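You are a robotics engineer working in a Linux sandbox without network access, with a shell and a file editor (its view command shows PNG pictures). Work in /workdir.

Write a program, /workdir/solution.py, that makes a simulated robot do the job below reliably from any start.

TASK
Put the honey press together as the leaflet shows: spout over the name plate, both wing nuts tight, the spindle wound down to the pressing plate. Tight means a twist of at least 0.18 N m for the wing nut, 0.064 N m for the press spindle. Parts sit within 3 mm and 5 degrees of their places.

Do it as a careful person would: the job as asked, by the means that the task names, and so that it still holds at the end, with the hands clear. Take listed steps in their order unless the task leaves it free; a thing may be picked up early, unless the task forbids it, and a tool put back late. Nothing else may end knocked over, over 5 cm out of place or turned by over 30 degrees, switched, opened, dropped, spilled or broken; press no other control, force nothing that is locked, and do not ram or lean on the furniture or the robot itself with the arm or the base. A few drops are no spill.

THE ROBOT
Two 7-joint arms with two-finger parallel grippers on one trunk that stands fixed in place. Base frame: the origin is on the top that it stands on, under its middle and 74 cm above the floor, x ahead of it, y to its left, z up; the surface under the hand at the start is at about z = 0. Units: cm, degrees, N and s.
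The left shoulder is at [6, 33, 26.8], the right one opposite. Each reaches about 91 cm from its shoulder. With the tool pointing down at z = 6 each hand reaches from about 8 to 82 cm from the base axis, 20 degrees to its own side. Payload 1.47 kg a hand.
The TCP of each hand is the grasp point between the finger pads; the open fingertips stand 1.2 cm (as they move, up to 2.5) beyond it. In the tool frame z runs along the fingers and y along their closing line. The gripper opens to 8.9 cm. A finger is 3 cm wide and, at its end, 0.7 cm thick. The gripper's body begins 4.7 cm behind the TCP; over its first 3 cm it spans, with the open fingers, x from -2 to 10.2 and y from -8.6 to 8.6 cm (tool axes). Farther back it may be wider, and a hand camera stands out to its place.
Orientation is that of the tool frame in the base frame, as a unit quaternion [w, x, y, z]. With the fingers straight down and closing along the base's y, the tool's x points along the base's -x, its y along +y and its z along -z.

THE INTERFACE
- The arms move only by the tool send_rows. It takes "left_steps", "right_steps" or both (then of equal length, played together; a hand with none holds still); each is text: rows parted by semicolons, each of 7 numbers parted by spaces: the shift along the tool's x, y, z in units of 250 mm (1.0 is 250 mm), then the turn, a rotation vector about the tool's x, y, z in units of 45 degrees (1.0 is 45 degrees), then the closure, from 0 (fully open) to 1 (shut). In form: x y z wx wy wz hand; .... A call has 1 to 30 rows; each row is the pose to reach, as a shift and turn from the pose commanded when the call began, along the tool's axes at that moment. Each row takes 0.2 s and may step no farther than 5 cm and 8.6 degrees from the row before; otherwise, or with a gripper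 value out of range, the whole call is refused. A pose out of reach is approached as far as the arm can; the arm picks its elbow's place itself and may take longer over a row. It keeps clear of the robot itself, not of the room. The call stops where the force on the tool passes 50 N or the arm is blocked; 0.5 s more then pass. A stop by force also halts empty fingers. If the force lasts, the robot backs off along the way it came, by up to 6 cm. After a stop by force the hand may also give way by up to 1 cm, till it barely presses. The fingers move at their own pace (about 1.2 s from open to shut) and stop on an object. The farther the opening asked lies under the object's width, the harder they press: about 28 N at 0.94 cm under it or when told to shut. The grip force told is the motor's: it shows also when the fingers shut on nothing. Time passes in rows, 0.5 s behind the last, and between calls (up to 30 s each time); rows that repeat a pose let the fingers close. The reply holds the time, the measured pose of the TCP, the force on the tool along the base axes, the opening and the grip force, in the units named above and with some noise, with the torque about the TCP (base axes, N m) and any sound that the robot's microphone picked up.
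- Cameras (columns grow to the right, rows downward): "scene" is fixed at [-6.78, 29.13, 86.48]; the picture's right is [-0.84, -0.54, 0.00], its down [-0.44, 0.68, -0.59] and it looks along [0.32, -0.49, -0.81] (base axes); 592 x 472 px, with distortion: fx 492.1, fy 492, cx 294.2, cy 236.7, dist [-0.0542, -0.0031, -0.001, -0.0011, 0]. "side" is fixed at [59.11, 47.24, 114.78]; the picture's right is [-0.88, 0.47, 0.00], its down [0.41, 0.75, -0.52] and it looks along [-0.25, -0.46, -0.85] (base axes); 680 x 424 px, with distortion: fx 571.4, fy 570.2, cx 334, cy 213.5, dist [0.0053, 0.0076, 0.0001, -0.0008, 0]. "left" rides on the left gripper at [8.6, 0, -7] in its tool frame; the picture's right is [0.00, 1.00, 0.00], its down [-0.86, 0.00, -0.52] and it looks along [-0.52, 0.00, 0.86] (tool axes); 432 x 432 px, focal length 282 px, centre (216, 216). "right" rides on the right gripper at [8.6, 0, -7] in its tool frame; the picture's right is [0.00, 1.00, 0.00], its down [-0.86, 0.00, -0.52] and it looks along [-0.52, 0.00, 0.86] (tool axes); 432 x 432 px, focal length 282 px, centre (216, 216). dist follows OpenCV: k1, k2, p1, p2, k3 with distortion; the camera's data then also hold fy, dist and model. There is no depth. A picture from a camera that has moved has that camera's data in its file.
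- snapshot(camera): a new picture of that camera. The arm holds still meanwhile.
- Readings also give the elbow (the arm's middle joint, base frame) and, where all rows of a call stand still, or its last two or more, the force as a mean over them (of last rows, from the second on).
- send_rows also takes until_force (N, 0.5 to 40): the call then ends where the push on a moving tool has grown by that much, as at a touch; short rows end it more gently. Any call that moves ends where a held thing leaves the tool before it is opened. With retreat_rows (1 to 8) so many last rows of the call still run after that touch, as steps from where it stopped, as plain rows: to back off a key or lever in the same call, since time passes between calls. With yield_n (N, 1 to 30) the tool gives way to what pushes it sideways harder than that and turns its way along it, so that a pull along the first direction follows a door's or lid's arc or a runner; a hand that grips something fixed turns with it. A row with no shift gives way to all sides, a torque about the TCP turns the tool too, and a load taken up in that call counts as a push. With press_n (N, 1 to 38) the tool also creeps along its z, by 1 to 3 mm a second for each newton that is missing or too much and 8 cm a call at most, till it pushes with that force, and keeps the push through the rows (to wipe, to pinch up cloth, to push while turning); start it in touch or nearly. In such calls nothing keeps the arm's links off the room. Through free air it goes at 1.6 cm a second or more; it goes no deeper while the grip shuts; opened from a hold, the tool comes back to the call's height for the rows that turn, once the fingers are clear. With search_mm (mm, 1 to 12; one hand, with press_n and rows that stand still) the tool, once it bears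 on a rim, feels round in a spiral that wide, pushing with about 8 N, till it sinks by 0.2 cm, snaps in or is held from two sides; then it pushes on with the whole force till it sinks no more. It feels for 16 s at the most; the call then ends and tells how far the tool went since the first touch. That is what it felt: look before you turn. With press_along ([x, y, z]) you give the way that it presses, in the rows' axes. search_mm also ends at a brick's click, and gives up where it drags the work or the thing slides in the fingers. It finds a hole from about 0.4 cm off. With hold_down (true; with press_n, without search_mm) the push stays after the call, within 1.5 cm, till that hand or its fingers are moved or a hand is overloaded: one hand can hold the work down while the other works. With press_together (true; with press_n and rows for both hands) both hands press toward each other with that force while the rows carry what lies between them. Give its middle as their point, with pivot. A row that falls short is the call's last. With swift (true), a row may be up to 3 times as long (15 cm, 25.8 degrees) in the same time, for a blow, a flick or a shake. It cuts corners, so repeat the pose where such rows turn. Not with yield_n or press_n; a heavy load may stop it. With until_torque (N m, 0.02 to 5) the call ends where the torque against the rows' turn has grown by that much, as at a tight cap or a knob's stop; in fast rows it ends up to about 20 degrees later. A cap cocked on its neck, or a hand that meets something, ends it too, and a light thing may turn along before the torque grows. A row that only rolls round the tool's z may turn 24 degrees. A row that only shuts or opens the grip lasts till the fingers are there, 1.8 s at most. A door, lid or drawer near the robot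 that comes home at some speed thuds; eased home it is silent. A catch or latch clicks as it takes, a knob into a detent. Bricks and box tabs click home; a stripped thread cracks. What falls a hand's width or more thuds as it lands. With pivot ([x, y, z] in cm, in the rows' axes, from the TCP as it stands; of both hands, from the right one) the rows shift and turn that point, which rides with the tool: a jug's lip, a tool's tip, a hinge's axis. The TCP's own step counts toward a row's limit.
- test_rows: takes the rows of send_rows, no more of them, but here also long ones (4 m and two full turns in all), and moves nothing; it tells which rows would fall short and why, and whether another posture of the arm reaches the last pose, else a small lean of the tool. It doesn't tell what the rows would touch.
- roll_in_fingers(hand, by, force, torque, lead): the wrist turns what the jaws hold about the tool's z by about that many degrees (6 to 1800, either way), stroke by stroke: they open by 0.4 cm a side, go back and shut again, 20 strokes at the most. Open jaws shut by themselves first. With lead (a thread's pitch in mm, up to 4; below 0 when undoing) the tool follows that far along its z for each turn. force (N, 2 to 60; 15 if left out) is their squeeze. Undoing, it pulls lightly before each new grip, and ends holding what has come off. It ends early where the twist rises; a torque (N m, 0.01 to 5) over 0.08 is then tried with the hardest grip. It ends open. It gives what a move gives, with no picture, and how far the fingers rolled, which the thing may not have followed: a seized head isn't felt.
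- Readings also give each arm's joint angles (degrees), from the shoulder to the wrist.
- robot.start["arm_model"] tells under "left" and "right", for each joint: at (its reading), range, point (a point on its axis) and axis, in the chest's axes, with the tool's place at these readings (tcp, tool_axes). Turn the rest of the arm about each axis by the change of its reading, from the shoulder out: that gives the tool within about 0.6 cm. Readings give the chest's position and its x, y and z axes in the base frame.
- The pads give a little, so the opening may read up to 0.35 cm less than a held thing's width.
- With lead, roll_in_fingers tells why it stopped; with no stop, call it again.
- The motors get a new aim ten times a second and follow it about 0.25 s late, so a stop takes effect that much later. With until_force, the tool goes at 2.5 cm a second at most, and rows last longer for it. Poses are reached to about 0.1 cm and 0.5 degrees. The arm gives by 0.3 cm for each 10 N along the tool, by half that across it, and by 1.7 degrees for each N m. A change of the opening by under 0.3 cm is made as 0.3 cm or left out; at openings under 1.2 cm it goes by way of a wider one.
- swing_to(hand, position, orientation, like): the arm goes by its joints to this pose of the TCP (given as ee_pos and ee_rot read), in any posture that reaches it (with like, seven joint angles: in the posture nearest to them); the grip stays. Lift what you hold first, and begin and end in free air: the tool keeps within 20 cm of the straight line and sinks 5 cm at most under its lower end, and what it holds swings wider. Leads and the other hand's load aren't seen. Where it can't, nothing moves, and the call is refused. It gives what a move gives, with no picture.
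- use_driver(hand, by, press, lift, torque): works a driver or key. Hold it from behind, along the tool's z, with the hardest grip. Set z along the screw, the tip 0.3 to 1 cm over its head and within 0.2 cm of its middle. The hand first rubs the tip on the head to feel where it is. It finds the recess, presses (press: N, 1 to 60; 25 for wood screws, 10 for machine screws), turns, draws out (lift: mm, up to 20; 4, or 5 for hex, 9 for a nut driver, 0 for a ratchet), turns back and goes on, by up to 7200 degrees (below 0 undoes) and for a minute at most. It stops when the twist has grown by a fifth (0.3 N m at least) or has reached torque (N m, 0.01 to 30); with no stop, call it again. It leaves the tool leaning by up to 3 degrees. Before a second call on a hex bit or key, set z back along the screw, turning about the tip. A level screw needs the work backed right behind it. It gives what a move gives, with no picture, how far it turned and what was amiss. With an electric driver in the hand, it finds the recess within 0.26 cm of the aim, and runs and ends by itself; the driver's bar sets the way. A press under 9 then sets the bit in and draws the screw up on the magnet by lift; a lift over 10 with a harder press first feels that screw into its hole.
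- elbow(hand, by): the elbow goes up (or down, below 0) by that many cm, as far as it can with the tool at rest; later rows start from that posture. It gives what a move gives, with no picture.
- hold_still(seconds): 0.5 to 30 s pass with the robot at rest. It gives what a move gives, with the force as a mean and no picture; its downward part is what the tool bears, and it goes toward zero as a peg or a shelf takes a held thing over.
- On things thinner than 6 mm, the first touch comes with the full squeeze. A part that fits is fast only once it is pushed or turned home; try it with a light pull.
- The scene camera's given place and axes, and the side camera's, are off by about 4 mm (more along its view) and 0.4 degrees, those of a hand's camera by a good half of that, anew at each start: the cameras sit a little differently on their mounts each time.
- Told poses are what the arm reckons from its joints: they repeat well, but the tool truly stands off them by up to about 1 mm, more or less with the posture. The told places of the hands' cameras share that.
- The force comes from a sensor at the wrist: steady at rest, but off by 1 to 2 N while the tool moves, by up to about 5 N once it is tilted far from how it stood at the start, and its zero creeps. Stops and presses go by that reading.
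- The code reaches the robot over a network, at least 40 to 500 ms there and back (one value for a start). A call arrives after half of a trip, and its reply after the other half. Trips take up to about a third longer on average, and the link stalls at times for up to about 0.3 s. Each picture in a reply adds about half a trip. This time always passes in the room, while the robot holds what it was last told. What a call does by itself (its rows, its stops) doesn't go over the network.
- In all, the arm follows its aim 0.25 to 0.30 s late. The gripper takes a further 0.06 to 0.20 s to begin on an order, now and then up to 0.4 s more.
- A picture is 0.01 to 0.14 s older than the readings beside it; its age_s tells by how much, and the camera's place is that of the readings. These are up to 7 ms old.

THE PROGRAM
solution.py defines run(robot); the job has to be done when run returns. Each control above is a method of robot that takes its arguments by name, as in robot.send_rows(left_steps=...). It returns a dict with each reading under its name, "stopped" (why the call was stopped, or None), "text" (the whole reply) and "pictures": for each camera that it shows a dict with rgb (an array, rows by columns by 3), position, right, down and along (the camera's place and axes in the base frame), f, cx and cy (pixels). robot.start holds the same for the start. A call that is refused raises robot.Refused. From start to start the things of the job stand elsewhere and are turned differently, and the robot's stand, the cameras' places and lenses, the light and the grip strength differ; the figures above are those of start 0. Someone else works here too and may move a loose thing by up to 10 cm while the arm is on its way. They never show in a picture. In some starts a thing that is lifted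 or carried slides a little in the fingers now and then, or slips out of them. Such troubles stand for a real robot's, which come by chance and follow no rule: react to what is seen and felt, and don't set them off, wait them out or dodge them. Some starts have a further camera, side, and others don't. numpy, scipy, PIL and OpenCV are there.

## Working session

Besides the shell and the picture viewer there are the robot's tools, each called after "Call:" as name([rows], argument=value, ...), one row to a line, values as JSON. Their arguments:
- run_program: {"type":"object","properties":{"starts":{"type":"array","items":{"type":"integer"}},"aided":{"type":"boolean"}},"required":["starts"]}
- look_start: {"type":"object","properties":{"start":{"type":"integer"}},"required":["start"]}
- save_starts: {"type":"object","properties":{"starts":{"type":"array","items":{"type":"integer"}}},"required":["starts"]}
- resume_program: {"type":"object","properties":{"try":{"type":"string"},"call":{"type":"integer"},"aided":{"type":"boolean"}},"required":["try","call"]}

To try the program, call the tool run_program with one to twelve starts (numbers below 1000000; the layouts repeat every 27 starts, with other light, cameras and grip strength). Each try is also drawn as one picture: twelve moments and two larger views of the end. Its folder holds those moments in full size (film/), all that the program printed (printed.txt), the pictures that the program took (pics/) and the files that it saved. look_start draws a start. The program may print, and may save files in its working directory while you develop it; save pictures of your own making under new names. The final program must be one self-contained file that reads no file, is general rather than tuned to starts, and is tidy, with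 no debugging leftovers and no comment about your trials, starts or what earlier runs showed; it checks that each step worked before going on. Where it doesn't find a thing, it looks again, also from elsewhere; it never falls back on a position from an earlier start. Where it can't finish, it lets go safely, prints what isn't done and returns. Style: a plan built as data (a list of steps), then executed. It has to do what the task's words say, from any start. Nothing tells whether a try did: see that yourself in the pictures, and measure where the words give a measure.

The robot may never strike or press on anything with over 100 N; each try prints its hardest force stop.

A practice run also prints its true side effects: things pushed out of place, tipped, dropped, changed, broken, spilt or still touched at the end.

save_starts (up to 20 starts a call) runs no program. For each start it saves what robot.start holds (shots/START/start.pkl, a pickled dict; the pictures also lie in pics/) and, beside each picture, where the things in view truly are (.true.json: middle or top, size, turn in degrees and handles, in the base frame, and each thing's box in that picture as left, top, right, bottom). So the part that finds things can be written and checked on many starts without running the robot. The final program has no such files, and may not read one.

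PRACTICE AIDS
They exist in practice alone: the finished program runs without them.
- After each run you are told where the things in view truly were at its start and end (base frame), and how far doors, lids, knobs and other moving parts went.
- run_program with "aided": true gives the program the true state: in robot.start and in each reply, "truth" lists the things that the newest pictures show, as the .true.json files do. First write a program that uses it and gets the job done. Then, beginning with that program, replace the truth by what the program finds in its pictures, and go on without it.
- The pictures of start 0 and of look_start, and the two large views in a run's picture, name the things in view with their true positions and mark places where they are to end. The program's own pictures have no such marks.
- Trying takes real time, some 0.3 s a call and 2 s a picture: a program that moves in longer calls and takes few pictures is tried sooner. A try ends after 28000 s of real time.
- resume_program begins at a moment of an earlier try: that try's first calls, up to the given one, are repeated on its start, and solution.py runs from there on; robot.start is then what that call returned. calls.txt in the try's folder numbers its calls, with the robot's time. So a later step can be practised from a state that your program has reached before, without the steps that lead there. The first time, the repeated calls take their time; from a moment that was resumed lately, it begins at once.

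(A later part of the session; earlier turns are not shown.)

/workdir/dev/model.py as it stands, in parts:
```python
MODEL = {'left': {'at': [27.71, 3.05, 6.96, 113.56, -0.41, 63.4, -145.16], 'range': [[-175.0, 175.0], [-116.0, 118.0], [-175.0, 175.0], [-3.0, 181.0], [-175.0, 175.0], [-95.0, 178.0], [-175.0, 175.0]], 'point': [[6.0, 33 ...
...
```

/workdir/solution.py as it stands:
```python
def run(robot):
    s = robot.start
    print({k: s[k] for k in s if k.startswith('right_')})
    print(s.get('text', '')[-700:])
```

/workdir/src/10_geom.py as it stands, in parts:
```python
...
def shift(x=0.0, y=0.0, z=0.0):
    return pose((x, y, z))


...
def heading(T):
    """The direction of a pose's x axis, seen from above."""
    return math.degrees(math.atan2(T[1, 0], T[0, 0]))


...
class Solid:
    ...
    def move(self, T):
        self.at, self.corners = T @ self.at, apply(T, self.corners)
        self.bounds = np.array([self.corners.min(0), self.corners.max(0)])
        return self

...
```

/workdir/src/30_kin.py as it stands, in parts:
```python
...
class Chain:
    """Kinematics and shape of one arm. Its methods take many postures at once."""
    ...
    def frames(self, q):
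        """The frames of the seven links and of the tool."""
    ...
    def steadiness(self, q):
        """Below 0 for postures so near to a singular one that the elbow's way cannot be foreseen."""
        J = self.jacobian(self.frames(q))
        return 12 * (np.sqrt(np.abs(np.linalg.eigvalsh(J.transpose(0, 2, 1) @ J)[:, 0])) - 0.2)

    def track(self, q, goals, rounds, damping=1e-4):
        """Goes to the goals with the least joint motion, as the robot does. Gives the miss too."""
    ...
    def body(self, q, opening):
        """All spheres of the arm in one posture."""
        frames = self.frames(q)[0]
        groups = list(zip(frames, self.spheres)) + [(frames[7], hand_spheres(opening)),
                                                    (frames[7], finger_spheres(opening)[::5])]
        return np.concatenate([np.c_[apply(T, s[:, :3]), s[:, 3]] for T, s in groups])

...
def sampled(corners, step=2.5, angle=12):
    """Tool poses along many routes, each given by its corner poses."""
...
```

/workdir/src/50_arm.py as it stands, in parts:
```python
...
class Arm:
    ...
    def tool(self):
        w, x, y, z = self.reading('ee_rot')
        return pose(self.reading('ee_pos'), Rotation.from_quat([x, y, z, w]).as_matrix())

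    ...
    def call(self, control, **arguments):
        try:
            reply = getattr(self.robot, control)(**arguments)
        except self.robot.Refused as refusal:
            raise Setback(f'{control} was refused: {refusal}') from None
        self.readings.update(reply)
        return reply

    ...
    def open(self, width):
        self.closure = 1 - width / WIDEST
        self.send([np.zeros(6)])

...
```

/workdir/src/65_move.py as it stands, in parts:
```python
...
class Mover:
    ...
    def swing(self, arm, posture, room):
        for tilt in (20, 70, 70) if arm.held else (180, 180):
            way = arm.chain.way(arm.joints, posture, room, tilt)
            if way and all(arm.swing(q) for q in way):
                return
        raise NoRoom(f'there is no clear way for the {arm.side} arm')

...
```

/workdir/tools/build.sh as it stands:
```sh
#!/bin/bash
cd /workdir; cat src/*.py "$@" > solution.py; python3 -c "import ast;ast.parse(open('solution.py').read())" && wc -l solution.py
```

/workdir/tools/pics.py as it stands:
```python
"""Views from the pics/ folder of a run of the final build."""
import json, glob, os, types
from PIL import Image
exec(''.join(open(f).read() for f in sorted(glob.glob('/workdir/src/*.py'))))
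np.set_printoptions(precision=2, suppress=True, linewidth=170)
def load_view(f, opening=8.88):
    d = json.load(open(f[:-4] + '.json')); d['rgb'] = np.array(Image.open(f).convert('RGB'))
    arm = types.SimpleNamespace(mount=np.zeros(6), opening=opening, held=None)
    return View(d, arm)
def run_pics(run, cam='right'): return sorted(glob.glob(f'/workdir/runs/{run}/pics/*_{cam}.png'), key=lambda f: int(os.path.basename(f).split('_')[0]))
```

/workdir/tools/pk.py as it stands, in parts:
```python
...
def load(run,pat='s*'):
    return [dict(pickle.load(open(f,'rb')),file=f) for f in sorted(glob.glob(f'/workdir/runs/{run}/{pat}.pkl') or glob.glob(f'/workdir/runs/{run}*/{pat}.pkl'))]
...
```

```bash
cd /workdir && cat > tmp/c.py <<'EOF'
exec(open('/workdir/tools/pics.py').read()); exec(open('/workdir/dev/model.py').read())
ch = Chain(MODEL['right'], np.array([0, 0, 26.8]))
q0 = np.array([26.1, 36.0, 43.2, 76.7, -24.4, 76.5, 114.3]); q1 = np.array([7.9, -7.0, 26.7, 85.8, -12.1, 90.7, 57.1]); q2 = np.array([16.6, -42.9, 8.4, 93.6, -14.1, 104.5, 20.5])
P = PARKED['right']
print('mid', (q0 + P) / 2)
def show(q):
    b = ch.body(q, 5.2); F = ch.frames(q)[0]
    print(q, 'tcp', F[7, :3, 3], 'z', F[7, :3, 2], 'h %.0f' % heading(F[7]), 'elbow', F[3, :3, 3], 'min y %.1f' % (b[:, 1] - b[:, 3]).min(), 'steady %.1f' % ch.steadiness(q[None])[0])
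for q in (q0, q1, q2, P): show(q)
for f in (0.6, 0.7, 0.8, 0.9, 1): show(q1 + (q2 - q1) / f)
print('line'); 
for t in np.linspace(0, 1, 6): show(q1 + t * (P - q1))
EOF
python3 tmp/c.py; grep -h "swing_to" runs/02[45]_*/log.txt | grep -o "dq [0-9.]*" | awk '{print int($2/2)*2}' | sort -n | uniq -c
```

```text
mid [  9.05  -7.    25.6   85.85 -12.2   90.75  57.15]
[ 26.1  36.   43.2  76.7 -24.4  76.5 114.3] tcp [40.71 17.91 22.55] z [ 0.  0. -1.] h -45 elbow [ 22.67 -20.83  48.25] min y -39.6 steady 1.2
[  7.9  -7.   26.7  85.8 -12.1  90.7  57.1] tcp [ 46.12 -10.39  48.1 ] z [ 0.28 -0.12 -0.95] h -24 elbow [  6.75 -30.51  56.45] min y -41.0 steady 1.7
[ 16.6 -42.9   8.4  93.6 -14.1 104.5  20.5] tcp [ 27.8  -26.96  61.25] z [ 0.49 -0.14 -0.86] h -1 elbow [ -9.69 -36.88  51.8 ] min y -48.1 steady 3.1
[ -8. -50.   8.  95.   0. 105.   0.] tcp [ 24.92 -30.21  61.49] z [ 0.49 -0.12 -0.86] h 1 elbow [-12.82 -29.62  49.62] min y -41.4 steady 3.2
[ 22.4  -66.83  -3.8   98.8  -15.43 113.7   -3.9 ] tcp [ 14.89 -39.11  60.23] z [ 0.57  0.01 -0.82] h 16 elbow [-16.87 -42.8   43.14] min y -55.4 steady 3.9
[ 20.33 -58.29   0.56  96.94 -14.96 110.41   4.81] tcp [ 19.19 -34.84  61.59] z [ 0.55 -0.06 -0.84] h 9 elbow [-14.8  -40.65  46.67] min y -52.0 steady 3.6
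[ 18.77 -51.87   3.83  95.55 -14.6  107.95  11.35] tcp [ 22.69 -31.56  61.89] z [ 0.52 -0.1  -0.85] h 5 elbow [-12.87 -39.05  49.01] min y -50.3 steady 3.4
[ 17.57 -46.89   6.37  94.47 -14.32 106.03  16.43] tcp [ 25.51 -29.    61.69] z [ 0.51 -0.13 -0.85] h 2 elbow [-11.17 -37.82  50.63] min y -49.1 steady 3.2
[ 16.6 -42.9   8.4  93.6 -14.1 104.5  20.5] tcp [ 27.8  -26.96  61.25] z [ 0.49 -0.14 -0.86] h -1 elbow [ -9.69 -36.88  51.8 ] min y -48.1 steady 3.1
line
[  7.9  -7.   26.7  85.8 -12.1  90.7  57.1] tcp [ 46.12 -10.39  48.1 ] z [ 0.28 -0.12 -0.95] h -24 elbow [  6.75 -30.51  56.45] min y -41.0 steady 1.7
[  4.72 -15.6   22.96  87.64  -9.68  93.56  45.68] tcp [ 43.52 -15.71  52.15] z [ 0.32 -0.14 -0.94] h -20 elbow [  2.62 -31.22  56.32] min y -42.2 steady 2.0
[  1.54 -24.2   19.22  89.48  -7.26  96.42  34.26] tcp [ 39.91 -20.48  55.6 ] z [ 0.36 -0.14 -0.92] h -15 elbow [ -1.53 -31.47  55.56] min y -42.8 steady 2.3
[ -1.64 -32.8   15.48  91.32  -4.84  99.28  22.84] tcp [ 35.46 -24.55  58.34] z [ 0.4  -0.14 -0.91] h -11 elbow [ -5.57 -31.27  54.17] min y -42.8 steady 2.6
[ -4.82 -41.4   11.74  93.16  -2.42 102.14  11.42] tcp [ 30.38 -27.81  60.32] z [ 0.44 -0.13 -0.89] h -5 elbow [ -9.38 -30.63  52.18] min y -42.3 steady 2.9
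[ -8. -50.   8.  95.   0. 105.   0.] tcp [ 24.92 -30.21  61.49] z [ 0.49 -0.12 -0.86] h 1 elbow [-12.82 -29.62  49.62] min y -41.4 steady 3.2
    992 0
    350 2
     72 4
     10 6
     11 8
      2 10
      2 12
      2 24
      1 30
```

```bash
cd /workdir && grep "swing_to" runs/0{19,20,21,22,24,25}_*/log.txt | awk '{for(i=1;i<=NF;i++) if($i=="dq" && $(i+1)>=7) print}' | sed 's/F\[.*g[0-9]* dq/dq/; s/runs\///; s/\/log.txt//' | cut -c1-170; echo; grep -h "swing_to" runs/0{21,22,24,25}_*/log.txt | grep -E "p\[2[345]\.[0-9]*, -(29|30|31)\.[0-9]*, 6[012]\." | sed 's/F\[.*g[0-9]* dq/dq/' | cut -c1-150
```

```text
019_start0:  #283 t503 swing_to r  p[34.36, -32.06, 42.22] dq 9.2   q[-100.2, -58.8, 42.8, 101.7, 34.8, 130.8, 145.9]
019_start11:  #95 t130 swing_to r  p[37.24, -36.75, 23.29] dq 8.7 STOP stopped (right hand): the held thing left the tool; the commanded pose is n heard: thud q[-73.0, -5
019_start11:  #160 t231 swing_to r  p[31.08, -31.1, 24.05] dq 24.0 STOP stopped (right hand): the held thing left the tool; the commanded pose is n heard: thud q[-40.2, -
019_start2:  #221 t355 swing_to r  p[34.26, 4.39, 42.21] dq 8.2   q[15.9, 6.2, 34.0, 78.6, 8.0, 100.5, -109.2]
020_start0:  #11 t21 swing_to r  p[29.08, 8.05, 42.16] dq 7.6   q[38.1, 8.6, 19.6, 74.5, 7.4, 103.9, -121.1]
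020_start11:  #260 t396 swing_to r  p[32.34, -34.54, 24.7] dq 24.8 STOP stopped (right hand): the held thing left the tool; the commanded pose is n heard: thud q[-75.2, -
020_start11:  #365 t570 swing_to r  p[31.12, -35.39, 23.88] dq 32.0 STOP stopped (right hand): the held thing left the tool; the commanded pose is n heard: thud q[-75.2, 
020_start38:  #11 t19 swing_to r  p[29.14, 8.04, 42.25] dq 7.7   q[38.0, 8.6, 19.7, 74.3, 7.2, 103.9, -120.9]
020_start38:  #199 t321 swing_to r  p[34.3, -32.14, 42.26] dq 9.2   q[-100.2, -58.9, 42.6, 101.7, 34.8, 130.8, 145.8]
020_start38:  #258 t411 swing_to r  p[33.21, -35.49, 25.47] dq 21.7 STOP stopped (right hand): the held thing left the tool; the commanded pose is n heard: thud q[-62.8, 
021_start10:  #13 t26 swing_to r  p[29.12, 8.07, 42.25] dq 8.8   q[37.1, 8.5, 20.8, 74.5, 7.2, 103.7, -121.0]
021_start10:  #193 t269 swing_to r  p[24.91, -30.24, 61.47] dq 30.6   q[22.6, -47.4, 4.1, 94.3, -16.7, 108.2, 18.6]
021_start17:  #167 t277 swing_to r  p[19.64, -35.4, 24.84] dq 7.8   q[26.7, 2.2, -29.7, 132.4, -3.8, 123.2, 48.9]
021_start17:  #666 t1135 swing_to r  p[33.58, 0.91, 23.54] dq 8.0   q[42.2, 1.3, 11.6, 112.9, -5.8, 75.6, 62.0]
021_start18:  #11 t22 swing_to r  p[29.09, 8.02, 42.26] dq 7.5   q[38.2, 8.8, 19.5, 74.0, 7.4, 104.2, -120.8]
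021_start18:  #461 t882 swing_to l  p[29.36, -10.5, 24.38] dq 10.2   q[32.0, 4.5, 30.7, 109.7, -2.5, 66.3, -116.2]
021_start3:  #11 t24 swing_to r  p[29.13, 8.0, 42.18] dq 7.0   q[38.6, 8.4, 19.0, 74.6, 7.4, 103.8, -121.0]
021_start5:  #14 t30 swing_to r  p[29.18, 8.04, 42.19] dq 8.0   q[37.7, 8.5, 20.0, 74.6, 7.3, 103.7, -121.2]
021_start7:  #11 t18 swing_to r  p[29.1, 7.98, 42.18] dq 7.8   q[37.9, 8.5, 19.8, 74.5, 7.4, 103.9, -121.0]
022_start14:  #11 t470 swing_to r  p[29.12, 8.06, 42.19] dq 8.3   q[37.4, 8.7, 20.3, 74.4, 7.4, 103.9, -120.7]
024_start20:  #678 t1146 swing_to r  p[33.66, 1.5, 53.17] dq 25.0   q[-34.1, -37.3, 63.3, 80.8, 6.9, 93.4, 95.9]
024_start21:  #431 t745 swing_to r  p[35.66, 0.59, 49.36] dq 7.8   q[-39.9, -42.6, 62.7, 86.0, 14.3, 92.1, 44.4]
024_start21:  #449 t779 swing_to l  p[29.41, -10.51, 24.38] dq 10.6   q[31.8, 4.8, 30.9, 109.4, -2.5, 66.6, -116.6]
024_start22:  #840 t1486 swing_to r  p[24.84, -30.27, 61.48] dq 30.8   q[22.8, -47.6, 3.9, 94.4, -16.5, 108.2, 18.4]
024_start26:  #112 t156 swing_to r  p[34.36, 4.27, 42.3] dq 8.8   q[60.7, 5.3, -15.4, 78.5, 12.6, 101.2, -112.8]
024_start60:  #990 t1703 swing_to r  p[50.61, -16.03, 57.76] dq 7.1   q[-95.1, -67.6, 73.6, 64.3, -17.7, 97.8, 92.4]
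024_start60:  #1217 t2056 swing_to r  p[49.82, -16.71, 51.93] dq 10.4   q[-8.7, -2.6, 22.6, 74.4, 11.0, 96.4, 82.8]
024_start60:  #1266 t2131 swing_to r  p[54.08, -25.48, 30.86] dq 12.5   q[-7.8, -1.8, 9.9, 107.5, 15.8, 71.7, 135.9]
024_start66:  #11 t20 swing_to r  p[29.12, 8.04, 42.18] dq 8.4  head pan, tilt: [-14.6, 65.6] q[37.5, 8.7, 20.4, 74.4, 7.1, 103.9, -120.9]
024_start70:  #11 t18 swing_to r  p[29.06, 8.05, 42.27] dq 8.0   q[37.9, 8.4, 20.0, 74.5, 7.3, 103.8, -121.0]
024_start70:  #105 t162 swing_to r  p[16.89, 0.67, 16.71] dq 9.2   q[18.2, 1.0, 55.2, 125.1, -2.3, 77.1, -37.2]
024_start70:  #106 t164 swing_to r  p[17.72, 12.31, 21.37] dq 9.3   q[19.7, 1.3, 56.2, 118.5, -1.3, 61.0, -103.4]
024_start70:  #113 t173 swing_to r  p[31.13, 11.37, 29.55] dq 12.1   q[12.9, -1.1, 47.8, 109.0, -0.8, 63.3, -67.7]
025_start111:  #11 t20 swing_to r  p[29.17, 8.03, 42.25] dq 8.1   q[37.6, 8.7, 20.1, 74.2, 7.4, 104.1, -120.9]
025_start111:  #343 t597 swing_to r  p[55.56, -28.46, 36.82] dq 9.8   q[3.4, -0.3, -1.2, 95.8, 6.5, 79.4, 85.5]
025_start112:  #12 t23 swing_to r  p[29.16, 7.99, 42.24] dq 8.0   q[37.6, 8.4, 20.0, 74.6, 7.5, 103.7, -121.0]
025_start117:  #11 t20 swing_to r  p[29.06, 8.03, 42.18] dq 8.0   q[37.8, 8.6, 20.0, 74.5, 7.3, 103.9, -121.0]
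025_start118:  #172 t316 swing_to r  p[24.86, -30.29, 61.46] dq 24.4   q[16.4, -47.9, 4.9, 94.6, -13.4, 107.0, 15.1]
025_start118:  #437 t709 swing_to r  p[35.38, 4.42, 23.64] dq 7.4   q[47.1, 0.7, 4.8, 114.7, -0.2, 64.3, 151.9]
025_start118:  #483 t778 swing_to r  p[42.95, -8.06, 22.47] dq 9.0   q[33.3, -4.2, 0.7, 122.3, 0.0, 61.9, 124.1]
025_start126:  #14 t30 swing_to r  p[29.1, 8.04, 42.25] dq 7.3   q[38.3, 8.5, 19.3, 74.5, 7.6, 103.9, -121.2]
025_start126:  #595 t1127 swing_to l  p[20.43, -5.37, 23.06] dq 8.4   q[52.6, 4.0, 21.5, 110.5, -8.3, 84.7, -16.6]
025_start130:  #11 t19 swing_to r  p[29.09, 8.02, 42.19] dq 7.6   q[38.0, 8.3, 19.6, 74.8, 7.6, 103.7, -121.1]

  #193 t269 swing_to r  p[24.91, -30.24, 61.47] dq 30.6   q[22.6, -47.4, 4.1, 94.3, -16.7, 108.2, 18.6]
  #194 t270 swing_to r  p[24.89, -30.23, 61.5] dq 0.5   q[-7.6, -49.9, 8.1, 94.9, -0.5, 105.1, 0.2]
  #663 t1189 swing_to r  p[24.84, -30.24, 61.49] dq 0.5   q[-7.5, -50.1, 8.0, 95.0, -0.4, 105.0, 0.3]
  #444 t849 swing_to r  p[24.88, -30.22, 61.46] dq 0.4   q[-7.6, -50.0, 7.9, 95.1, -0.2, 104.9, 0.3]
  #563 t1072 swing_to r  p[24.95, -30.24, 61.46] dq 0.6   q[-7.4, -50.2, 7.7, 95.3, -0.1, 104.7, 0.2]
  #631 t1200 swing_to r  p[24.86, -30.23, 61.46] dq 0.4   q[-7.6, -50.1, 8.0, 95.1, -0.3, 105.0, 0.4]
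  #734 t1398 swing_to r  p[24.87, -30.17, 61.51] dq 0.6   q[-7.4, -49.8, 7.9, 94.8, -0.3, 105.2, 0.5]
  #1105 t2173 swing_to r  p[24.87, -30.23, 61.48] dq 0.4   q[-7.6, -49.9, 7.8, 94.9, -0.1, 105.2, 0.4]
  #111 t195 swing_to r  p[24.86, -30.24, 61.53] dq 0.9   q[-7.1, -49.8, 7.8, 94.8, -0.5, 105.2, 0.5]
  #573 t917 swing_to r  p[24.93, -30.23, 61.45] dq 0.7   q[-7.3, -49.9, 7.8, 95.0, -0.2, 105.0, 0.3]
  #500 t882 swing_to r  p[24.94, -30.28, 61.51] dq 0.6   q[-7.4, -49.9, 7.8, 95.0, -0.3, 105.0, 0.2]
  #431 t692 swing_to r  p[24.87, -30.27, 61.48] dq 0.8   q[-7.2, -50.0, 7.7, 95.1, -0.3, 104.9, 0.3]
  #679 t1149 swing_to r  p[24.91, -30.25, 61.46] dq 0.8   q[-7.2, -50.2, 7.9, 95.4, -0.4, 104.7, 0.5]
  #432 t747 swing_to r  p[24.89, -30.27, 61.49] dq 0.6   q[-7.4, -50.1, 7.9, 95.1, -0.5, 104.9, 0.2]
  #840 t1486 swing_to r  p[24.84, -30.27, 61.48] dq 30.8   q[22.8, -47.6, 3.9, 94.4, -16.5, 108.2, 18.4]
  #841 t1488 swing_to r  p[24.93, -30.21, 61.47] dq 0.8   q[-7.2, -49.7, 7.9, 94.7, -0.5, 105.3, 0.4]
  #1083 t1848 swing_to r  p[24.91, -30.17, 61.57] dq 0.5   q[-7.5, -50.0, 8.0, 94.9, -0.2, 105.0, 0.5]
  #172 t316 swing_to r  p[24.86, -30.29, 61.46] dq 24.4   q[16.4, -47.9, 4.9, 94.6, -13.4, 107.0, 15.1]
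  #173 t318 swing_to r  p[24.95, -30.2, 61.47] dq 0.6   q[-7.4, -49.9, 8.0, 95.0, -0.4, 105.0, 0.5]
  #79 t163 swing_to r  p[24.87, -30.22, 61.49] dq 1.0   q[-7.0, -50.0, 7.9, 95.1, -0.7, 105.0, 0.5]
  #594 t1125 swing_to r  p[24.93, -30.24, 61.52] dq 0.8   q[-7.2, -49.7, 7.8, 94.7, -0.2, 105.3, 0.5]
  #146 t258 swing_to r  p[24.91, -30.23, 61.46] dq 0.7   q[-7.3, -49.8, 7.9, 94.9, -0.3, 105.2, 0.3]
```

```bash
cd /workdir && for c in "021_start10 193" "024_start22 840" "025_start118 172" "024_start20 678" "024_start60 1266" "024_start70 113" "025_start111 343" "021_start19 663" "025_start126 594"; do set -- $c; echo "== $c"; grep -B3 -A1 "^  #$2 " runs/$1/log.txt | sed 's/F\[.*g[0-9]* //' | cut -c1-150; done
```

```text
== 021_start10 193
>> run_errand ['pan']
>>> take ['pan']
>>>>> calibrate []
  #193 t269 swing_to r  p[24.91, -30.24, 61.47] dq 30.6   q[22.6, -47.4, 4.1, 94.3, -16.7, 108.2, 18.6]
  #194 t270 swing_to r  p[24.89, -30.23, 61.5] dq 0.5   q[-7.6, -49.9, 8.1, 94.9, -0.5, 105.1, 0.2]
== 024_start22 840
>> run_errand ['pan']
>>> take ['pan']
>>>>> calibrate []
  #840 t1486 swing_to r  p[24.84, -30.27, 61.48] dq 30.8   q[22.8, -47.6, 3.9, 94.4, -16.5, 108.2, 18.4]
  #841 t1488 swing_to r  p[24.93, -30.21, 61.47] dq 0.8   q[-7.2, -49.7, 7.9, 94.7, -0.5, 105.3, 0.4]
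== 025_start118 172
>> run_errand ['pan']
>>> take ['pan']
>>>>> calibrate []
  #172 t316 swing_to r  p[24.86, -30.29, 61.46] dq 24.4   q[16.4, -47.9, 4.9, 94.6, -13.4, 107.0, 15.1]
  #173 t318 swing_to r  p[24.95, -30.2, 61.47] dq 0.6   q[-7.4, -49.9, 8.0, 95.0, -0.4, 105.0, 0.5]
== 024_start20 678
>> run_errand ['nut 2']
>>> take ['nut 2']
  #677 t1144 send_rows l  p[39.08, 38.89, 47.74]    
  #678 t1146 swing_to r  p[33.66, 1.5, 53.17] dq 25.0   q[-34.1, -37.3, 63.3, 80.8, 6.9, 93.4, 95.9]
  #679 t1149 swing_to r  p[24.91, -30.25, 61.46] dq 0.8   q[-7.2, -50.2, 7.9, 95.4, -0.4, 104.7, 0.5]
== 024_start60 1266
  #1264 t2128 hold_still r {'seconds': 1.5} p[63.69, -30.08, 21.62]    
>>>> survey []
  #1265 t2129 send_rows r  p[63.69, -30.08, 21.62]    
  #1266 t2131 swing_to r  p[54.08, -25.48, 30.86] dq 12.5   q[-7.8, -1.8, 9.9, 107.5, 15.8, 71.7, 135.9]
  #1267 t2132 swing_to r  p[49.08, -29.94, 40.36] dq 0.4   q[-32.7, -14.3, 25.7, 103.2, 17.7, 85.4, 136.2]
== 024_start70 113
>> run_errand ['pan']
>>> take ['pan']
  #112 t171 send_rows r  p[17.64, 12.24, 21.43]    
  #113 t173 swing_to r  p[31.13, 11.37, 29.55] dq 12.1   q[12.9, -1.1, 47.8, 109.0, -0.8, 63.3, -67.7]
  #114 t174 swing_to r  p[25.28, 13.69, 24.2] dq 0.4   q[43.6, 6.9, 25.3, 107.1, -3.4, 66.7, -33.6]
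== 025_start111 343
  #339 t591 send_rows r  p[57.69, -38.17, 13.3]    
  #340 t593 hold_still r {'seconds': 0.5} p[57.69, -38.16, 13.34]    
  #342 t595 send_rows r  p[57.66, -38.13, 21.73]    
  #343 t597 swing_to r  p[55.56, -28.46, 36.82] dq 9.8   q[3.4, -0.3, -1.2, 95.8, 6.5, 79.4, 85.5]
  #344 t600 swing_to r  p[51.97, -28.5, 46.36] dq 3.7   q[-53.8, -23.7, 41.6, 100.3, 26.5, 79.6, 1.7]
== 021_start19 663
  #660 t1188 hold_still r {'seconds': 0.5} p[33.03, -17.73, 19.72]    
  #661 t1190 send_rows r  p[33.05, -17.73, 19.71]    
  #662 t1192 hold_still r {'seconds': 0.5} p[33.05, -17.73, 19.71]    
  #663 t1193 send_rows r  p[33.05, -17.73, 19.71]    
  #664 t1195 hold_still r {'seconds': 0.5} p[33.05, -17.73, 19.71]    
== 025_start126 594
>> run_errand ['nut 2']
>>> take ['nut 2']
  #593 t1122 send_rows l  p[39.06, 38.87, 47.79]    
  #594 t1125 swing_to r  p[24.93, -30.24, 61.52] dq 0.8   q[-7.2, -49.7, 7.8, 94.7, -0.2, 105.3, 0.5]
  #595 t1127 swing_to l  p[20.43, -5.37, 23.06] dq 8.4   q[52.6, 4.0, 21.5, 110.5, -8.3, 84.7, -16.6]
```

```bash
cd /workdir && cat > tmp/c.py <<'EOF'
exec(open('/workdir/tools/pics.py').read()); exec(open('/workdir/dev/model.py').read())
import pickle
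ch = Chain(MODEL['right'], np.array([0, 0, 26.8])); P = PARKED['right']
def before(run, n):
    f = [f for f in sorted(glob.glob(f'/workdir/runs/{run}/s*.pkl')) if int(os.path.basename(f)[1:5]) < n][-1]
    return os.path.basename(f), np.array(pickle.load(open(f, 'rb'))['reply']['right_joint angles'])
cases = [(r, *before(r, n), np.array(q)) for r, n, q in (('021_start10', 193, [22.6, -47.4, 4.1, 94.3, -16.7, 108.2, 18.6]), ('024_start22', 840, [22.8, -47.6, 3.9, 94.4, -16.5, 108.2, 18.4]), ('025_start118', 172, [16.4, -47.9, 4.9, 94.6, -13.4, 107.0, 15.1]))]
cases.append(('237', '', np.array([7.9, -7.0, 26.7, 85.8, -12.1, 90.7, 57.1]), np.array([18.3, -49, 5, 95, -14.5, 107, 14])))
for r, n in (('025_start126', 594), ('025_start118', 79), ('025_start130', 146), ('024_start21', 432), ('024_start22', 1083)):
    cases.append((r, *before(r, n), P))
G = ch.frames(P)[0, 7]
for r, f, q0, q1 in cases:
    print(r, f, 'from', q0, 'got', q1)
    T0 = ch.frames(q0)[0, 7]
    q = q0[None].copy()
    for T in sampled([[T0, G]], 1, 3)[0]: q, _ = ch.track(q, T[None], 2)
    print('   H1 straight', q[0])
    q = q0[None].copy()
    for T in ch.frames(np.linspace(q0, P, 40))[:, 7]: q, _ = ch.track(q, T[None], 2)
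    print('   H2 fk path ', q[0])
    print('   H3 newton  ', ch.track(q0[None], G[None], 30, 1e-2)[0][0])
    path = ch.frames(np.linspace(q0, P, 21))[:, 7]; chord = np.linspace(path[0, :3, 3], path[-1, :3, 3], 21)
    print('   bulge %.1f' % np.linalg.norm(path[:, :3, 3] - chord, axis=1).max(), 'dist to like', np.abs(P - q0).max(), np.linalg.norm(P - q0).round(), 'to got', np.linalg.norm(q1 - q0).round())
EOF
python3 tmp/c.py
```

```text
021_start10 s0191_inspect.pkl from [ 66.5 -21.3   5.8 147.4   2.5  53.7 -64.5] got [ 22.6 -47.4   4.1  94.3 -16.7 108.2  18.6]
   H1 straight [ 12.2  -48.11   5.5   94.66 -11.09 106.43  12.36]
   H2 fk path  [ 15.38 -47.86   5.06  94.55 -12.78 106.91  14.25]
   H3 newton   [ 14.25 -47.95   5.22  94.59 -12.18 106.73  13.58]
   bulge 13.5 dist to like 74.5 126.0 to got 125.0
024_start22 s0838_inspect.pkl from [  36.7   -2.3   17.7  129.     0.8   53.1 -125.9] got [ 22.8 -47.6   3.9  94.4 -16.5 108.2  18.4]
   H1 straight [  70.47  -46.24   -2.31   90.77  -39.19  123.87 -315.71]
   H2 fk path  [ -9.13 -50.12   8.12  95.     0.63 105.    -0.7 ]
   H3 newton   [  70.54  -46.24   -2.32   90.76  -39.22  123.9  -315.67]
   bulge 13.0 dist to like 125.9 155.0 to got 167.0
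025_start118 s0170_inspect.pkl from [ 70.6 -20.7   1.6 147.    0.9  54.  -63.7] got [ 16.4 -47.9   4.9  94.6 -13.4 107.   15.1]
   H1 straight [ 15.74 -47.84   5.01  94.53 -12.97 106.96  14.46]
   H2 fk path  [ 18.96 -47.61   4.55  94.4  -14.66 107.51  16.36]
   H3 newton   [ 17.88 -47.69   4.7   94.45 -14.1  107.32  15.72]
   bulge 13.7 dist to like 78.6 128.0 to got 125.0
237  from [  7.9  -7.   26.7  85.8 -12.1  90.7  57.1] got [ 18.3 -49.    5.   95.  -14.5 107.   14. ]
   H1 straight [ 15.47 -47.86   5.05  94.54 -12.83 106.92  14.31]
   H2 fk path  [ 13.02 -48.04   5.39  94.63 -11.53 106.55  12.85]
   H3 newton   [  8.72 -48.39   5.98  94.76  -9.23 105.99  10.28]
   bulge 3.9 dist to like 57.1 78.0 to got 68.0
025_start126 s0591_inspect.pkl from [ -5.9 -45.5  71.7 151.7  52.1  59.6  70.8] got [ -8. -50.   8.  95.   0. 105.   0.]
   H1 straight [  9.81 -48.3    5.83  94.73  -9.81 106.12  10.93]
   H2 fk path  [ -2.55 -49.43   7.4   94.97  -3.04 105.11   3.39]
   H3 newton   [ 23.44 -47.33   3.9   94.2  -16.99 108.39  18.96]
   bulge 13.6 dist to like 70.8 131.0 to got 131.0
025_start118 s0073_inspect.pkl from [ 21.8   3.3  11.9 135.8  -1.2  41.   34.8] got [ -8. -50.   8.  95.   0. 105.   0.]
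   H1 straight [ 18.43 -47.65   4.63  94.43 -14.39 107.42  16.04]
   H2 fk path  [ 12.72 -48.07   5.43  94.64 -11.37 106.51  12.67]
   H3 newton   [ 18.81 -47.62   4.57  94.41 -14.59 107.49  16.27]
   bulge 13.2 dist to like 64.0 104.0 to got 104.0
025_start130 s0142_inspect.pkl from [ 32.7   2.5  23.5 123.7  -1.3  54.1  57. ] got [ -8. -50.   8.  95.   0. 105.   0.]
   H1 straight [ 28.66 -47.03   3.14  93.93 -19.65 109.55  21.95]
   H2 fk path  [ 19.23 -47.59   4.51  94.39 -14.81 107.56  16.52]
   H3 newton   [ 29.02 -47.02   3.08  93.91 -19.83 109.63  22.16]
   bulge 13.7 dist to like 57.0 106.0 to got 106.0
024_start21 s0429_inspect.pkl from [-81.2 -55.8 115.9  85.2  51.5  71.6  72.6] got [ -8. -50.   8.  95.   0. 105.   0.]
   H1 straight [ -6.53 -49.84   7.84  95.    -0.83 105.01   0.92]
   H2 fk path  [ -4.4  -49.62   7.61  94.99  -2.01 105.05   2.24]
   H3 newton   [  5.44 -48.67   6.41  94.85  -7.45 105.64   8.29]
   bulge 14.6 dist to like 107.9 162.0 to got 162.0
024_start22 s1082_inspect.pkl from [  8.  -39.1   7.8 138.2   4.9  80.6 -76.9] got [ -8. -50.   8.  95.   0. 105.   0.]
   H1 straight [-24.95 -51.97   9.37  94.74   9.62 106.08 -10.72]
   H2 fk path  [-22.79 -51.71   9.24  94.8    8.39 105.82  -9.35]
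   H3 newton   [-25.55 -52.05   9.4   94.72   9.97 106.16 -11.11]
   bulge 4.1 dist to like 76.9 94.0 to got 94.0
```

```bash
cd /workdir && cat > dev/x_swing.py <<'EOF'

def run(robot):
    np.set_printoptions(precision=1, suppress=True, linewidth=170)
    job = Job(robot); arm = job.mover.arms[0]
    for a in job.mover.arms: a.move(shift(z=max(0, 42 - a.tool[2, 3])) @ a.tool)
    left = job.mover.arms[1]; left.swing(PARKED['left'])
    out = open('log.txt', 'w')
    def go(q, like=None, tag=''):
        T = arm.chain.frames(q)[0, 7]; x, y, z, w = Rotation.from_matrix(T[:3, :3]).as_quat(); q0 = arm.joints; t0 = arm.readings['time']
        try: r = arm.call('swing_to', hand='right', position=T[:3, 3].tolist(), orientation=[w, x, y, z], like=(q if like is None else like).tolist())
        except Setback as e: print(tag, 'refused', e, file=out); return
        arm.aim = arm.tool
        odd = [l for l in r['text'].split('\n') if l and not l.startswith(('time', 'left', 'right', 'chest', 'stops', 'hardest'))]
        print(tag, 'from', q0, 'like', q if like is None else like, 'got', arm.joints, 'dq %.1f' % np.abs(arm.joints - q).max(), 't %.1f' % (r['time'] - t0), odd, file=out, flush=True)
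    q1 = np.array([7.9, -7.0, 26.7, 85.8, -12.1, 90.7, 57.1]); P = PARKED['right']
    def home():
        for _ in range(3):
            if np.abs(arm.joints - q1).max() > 2.5: go(q1, tag='  home')
    for k in range(3): home(); go(P, tag='same')
    for t in (0.25, 0.5, 0.75, 0.9, 1.1): home(); go(q1 + t * (P - q1), tag='part%.2f' % t)
    home(); go(P, P + [-15, 0, 2, 0, 8, 0, -8], tag='exaggerated')
    home(); go(P, P + [8, 0, -1, 0, -4, 0, 4], tag='less')
    rng = np.random.default_rng(0)
    for k in range(12): home(); go(P + rng.normal(0, 6, 7), tag='near')
    for k in range(8): go(q1 + rng.normal(0, 8, 7), tag='  other'); go(P, tag='from near')
EOF
tools/build.sh dev/x_swing.py
```

```text
2129 solution.py
```

Call:
run_program(starts=[25], aided=true)

```text
start 25: the program ran to its end; ended at 120 s after 68 calls; force stops 0; side effects: none; picture: runs/030_start25/film.png
truly, at the start (base frame, cm): drip pan middle [12.9, -15.0, 1.5], turned -58.0 degrees; comb basket middle [23.5, -60.1, 4.0], turned 23.0 degrees; pressing plate middle [39.4, -58.0, 2.4], turned -137.0 degrees; cross bar middle [39.1, -4.9, 1.2], turned -111.0 degrees; wing nut middle [48.6, -8.5, 0.9], turned 77.0 degrees; wing nut middle [38.0, -47.4, 0.9], turned -22.0 degrees; press spindle middle [44.9, -29.5, 2.1], turned 146.0 degrees; feed lid middle [41.5, 19.0, 5.0], turned 90.0 degrees; honey press leaflet middle [61.9, -30.5, 13.3], turned -90.0 degrees; cone strainer middle [27.0, 19.5, 4.0], turned -90.0 degrees; spindle rest middle [47.1, -37.0, 2.0], turned -79.0 degrees; honey press frame middle [33.0, -30.5, 8.0], turned -90.0 degrees
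truly, at the end (base frame, cm): drip pan middle [12.9, -15.0, 1.5], turned -58.0 degrees; comb basket middle [23.5, -60.1, 4.0], turned 23.0 degrees; pressing plate middle [39.4, -58.0, 2.4], turned -137.0 degrees; cross bar middle [39.1, -4.9, 1.2], turned -111.0 degrees; wing nut middle [48.6, -8.5, 0.9], turned 77.0 degrees; wing nut middle [38.0, -47.4, 0.9], turned -22.0 degrees; press spindle middle [44.9, -29.5, 2.1], turned 146.0 degrees; juicer base middle [33.0, 44.5, 7.6], turned -90.0 degrees
```

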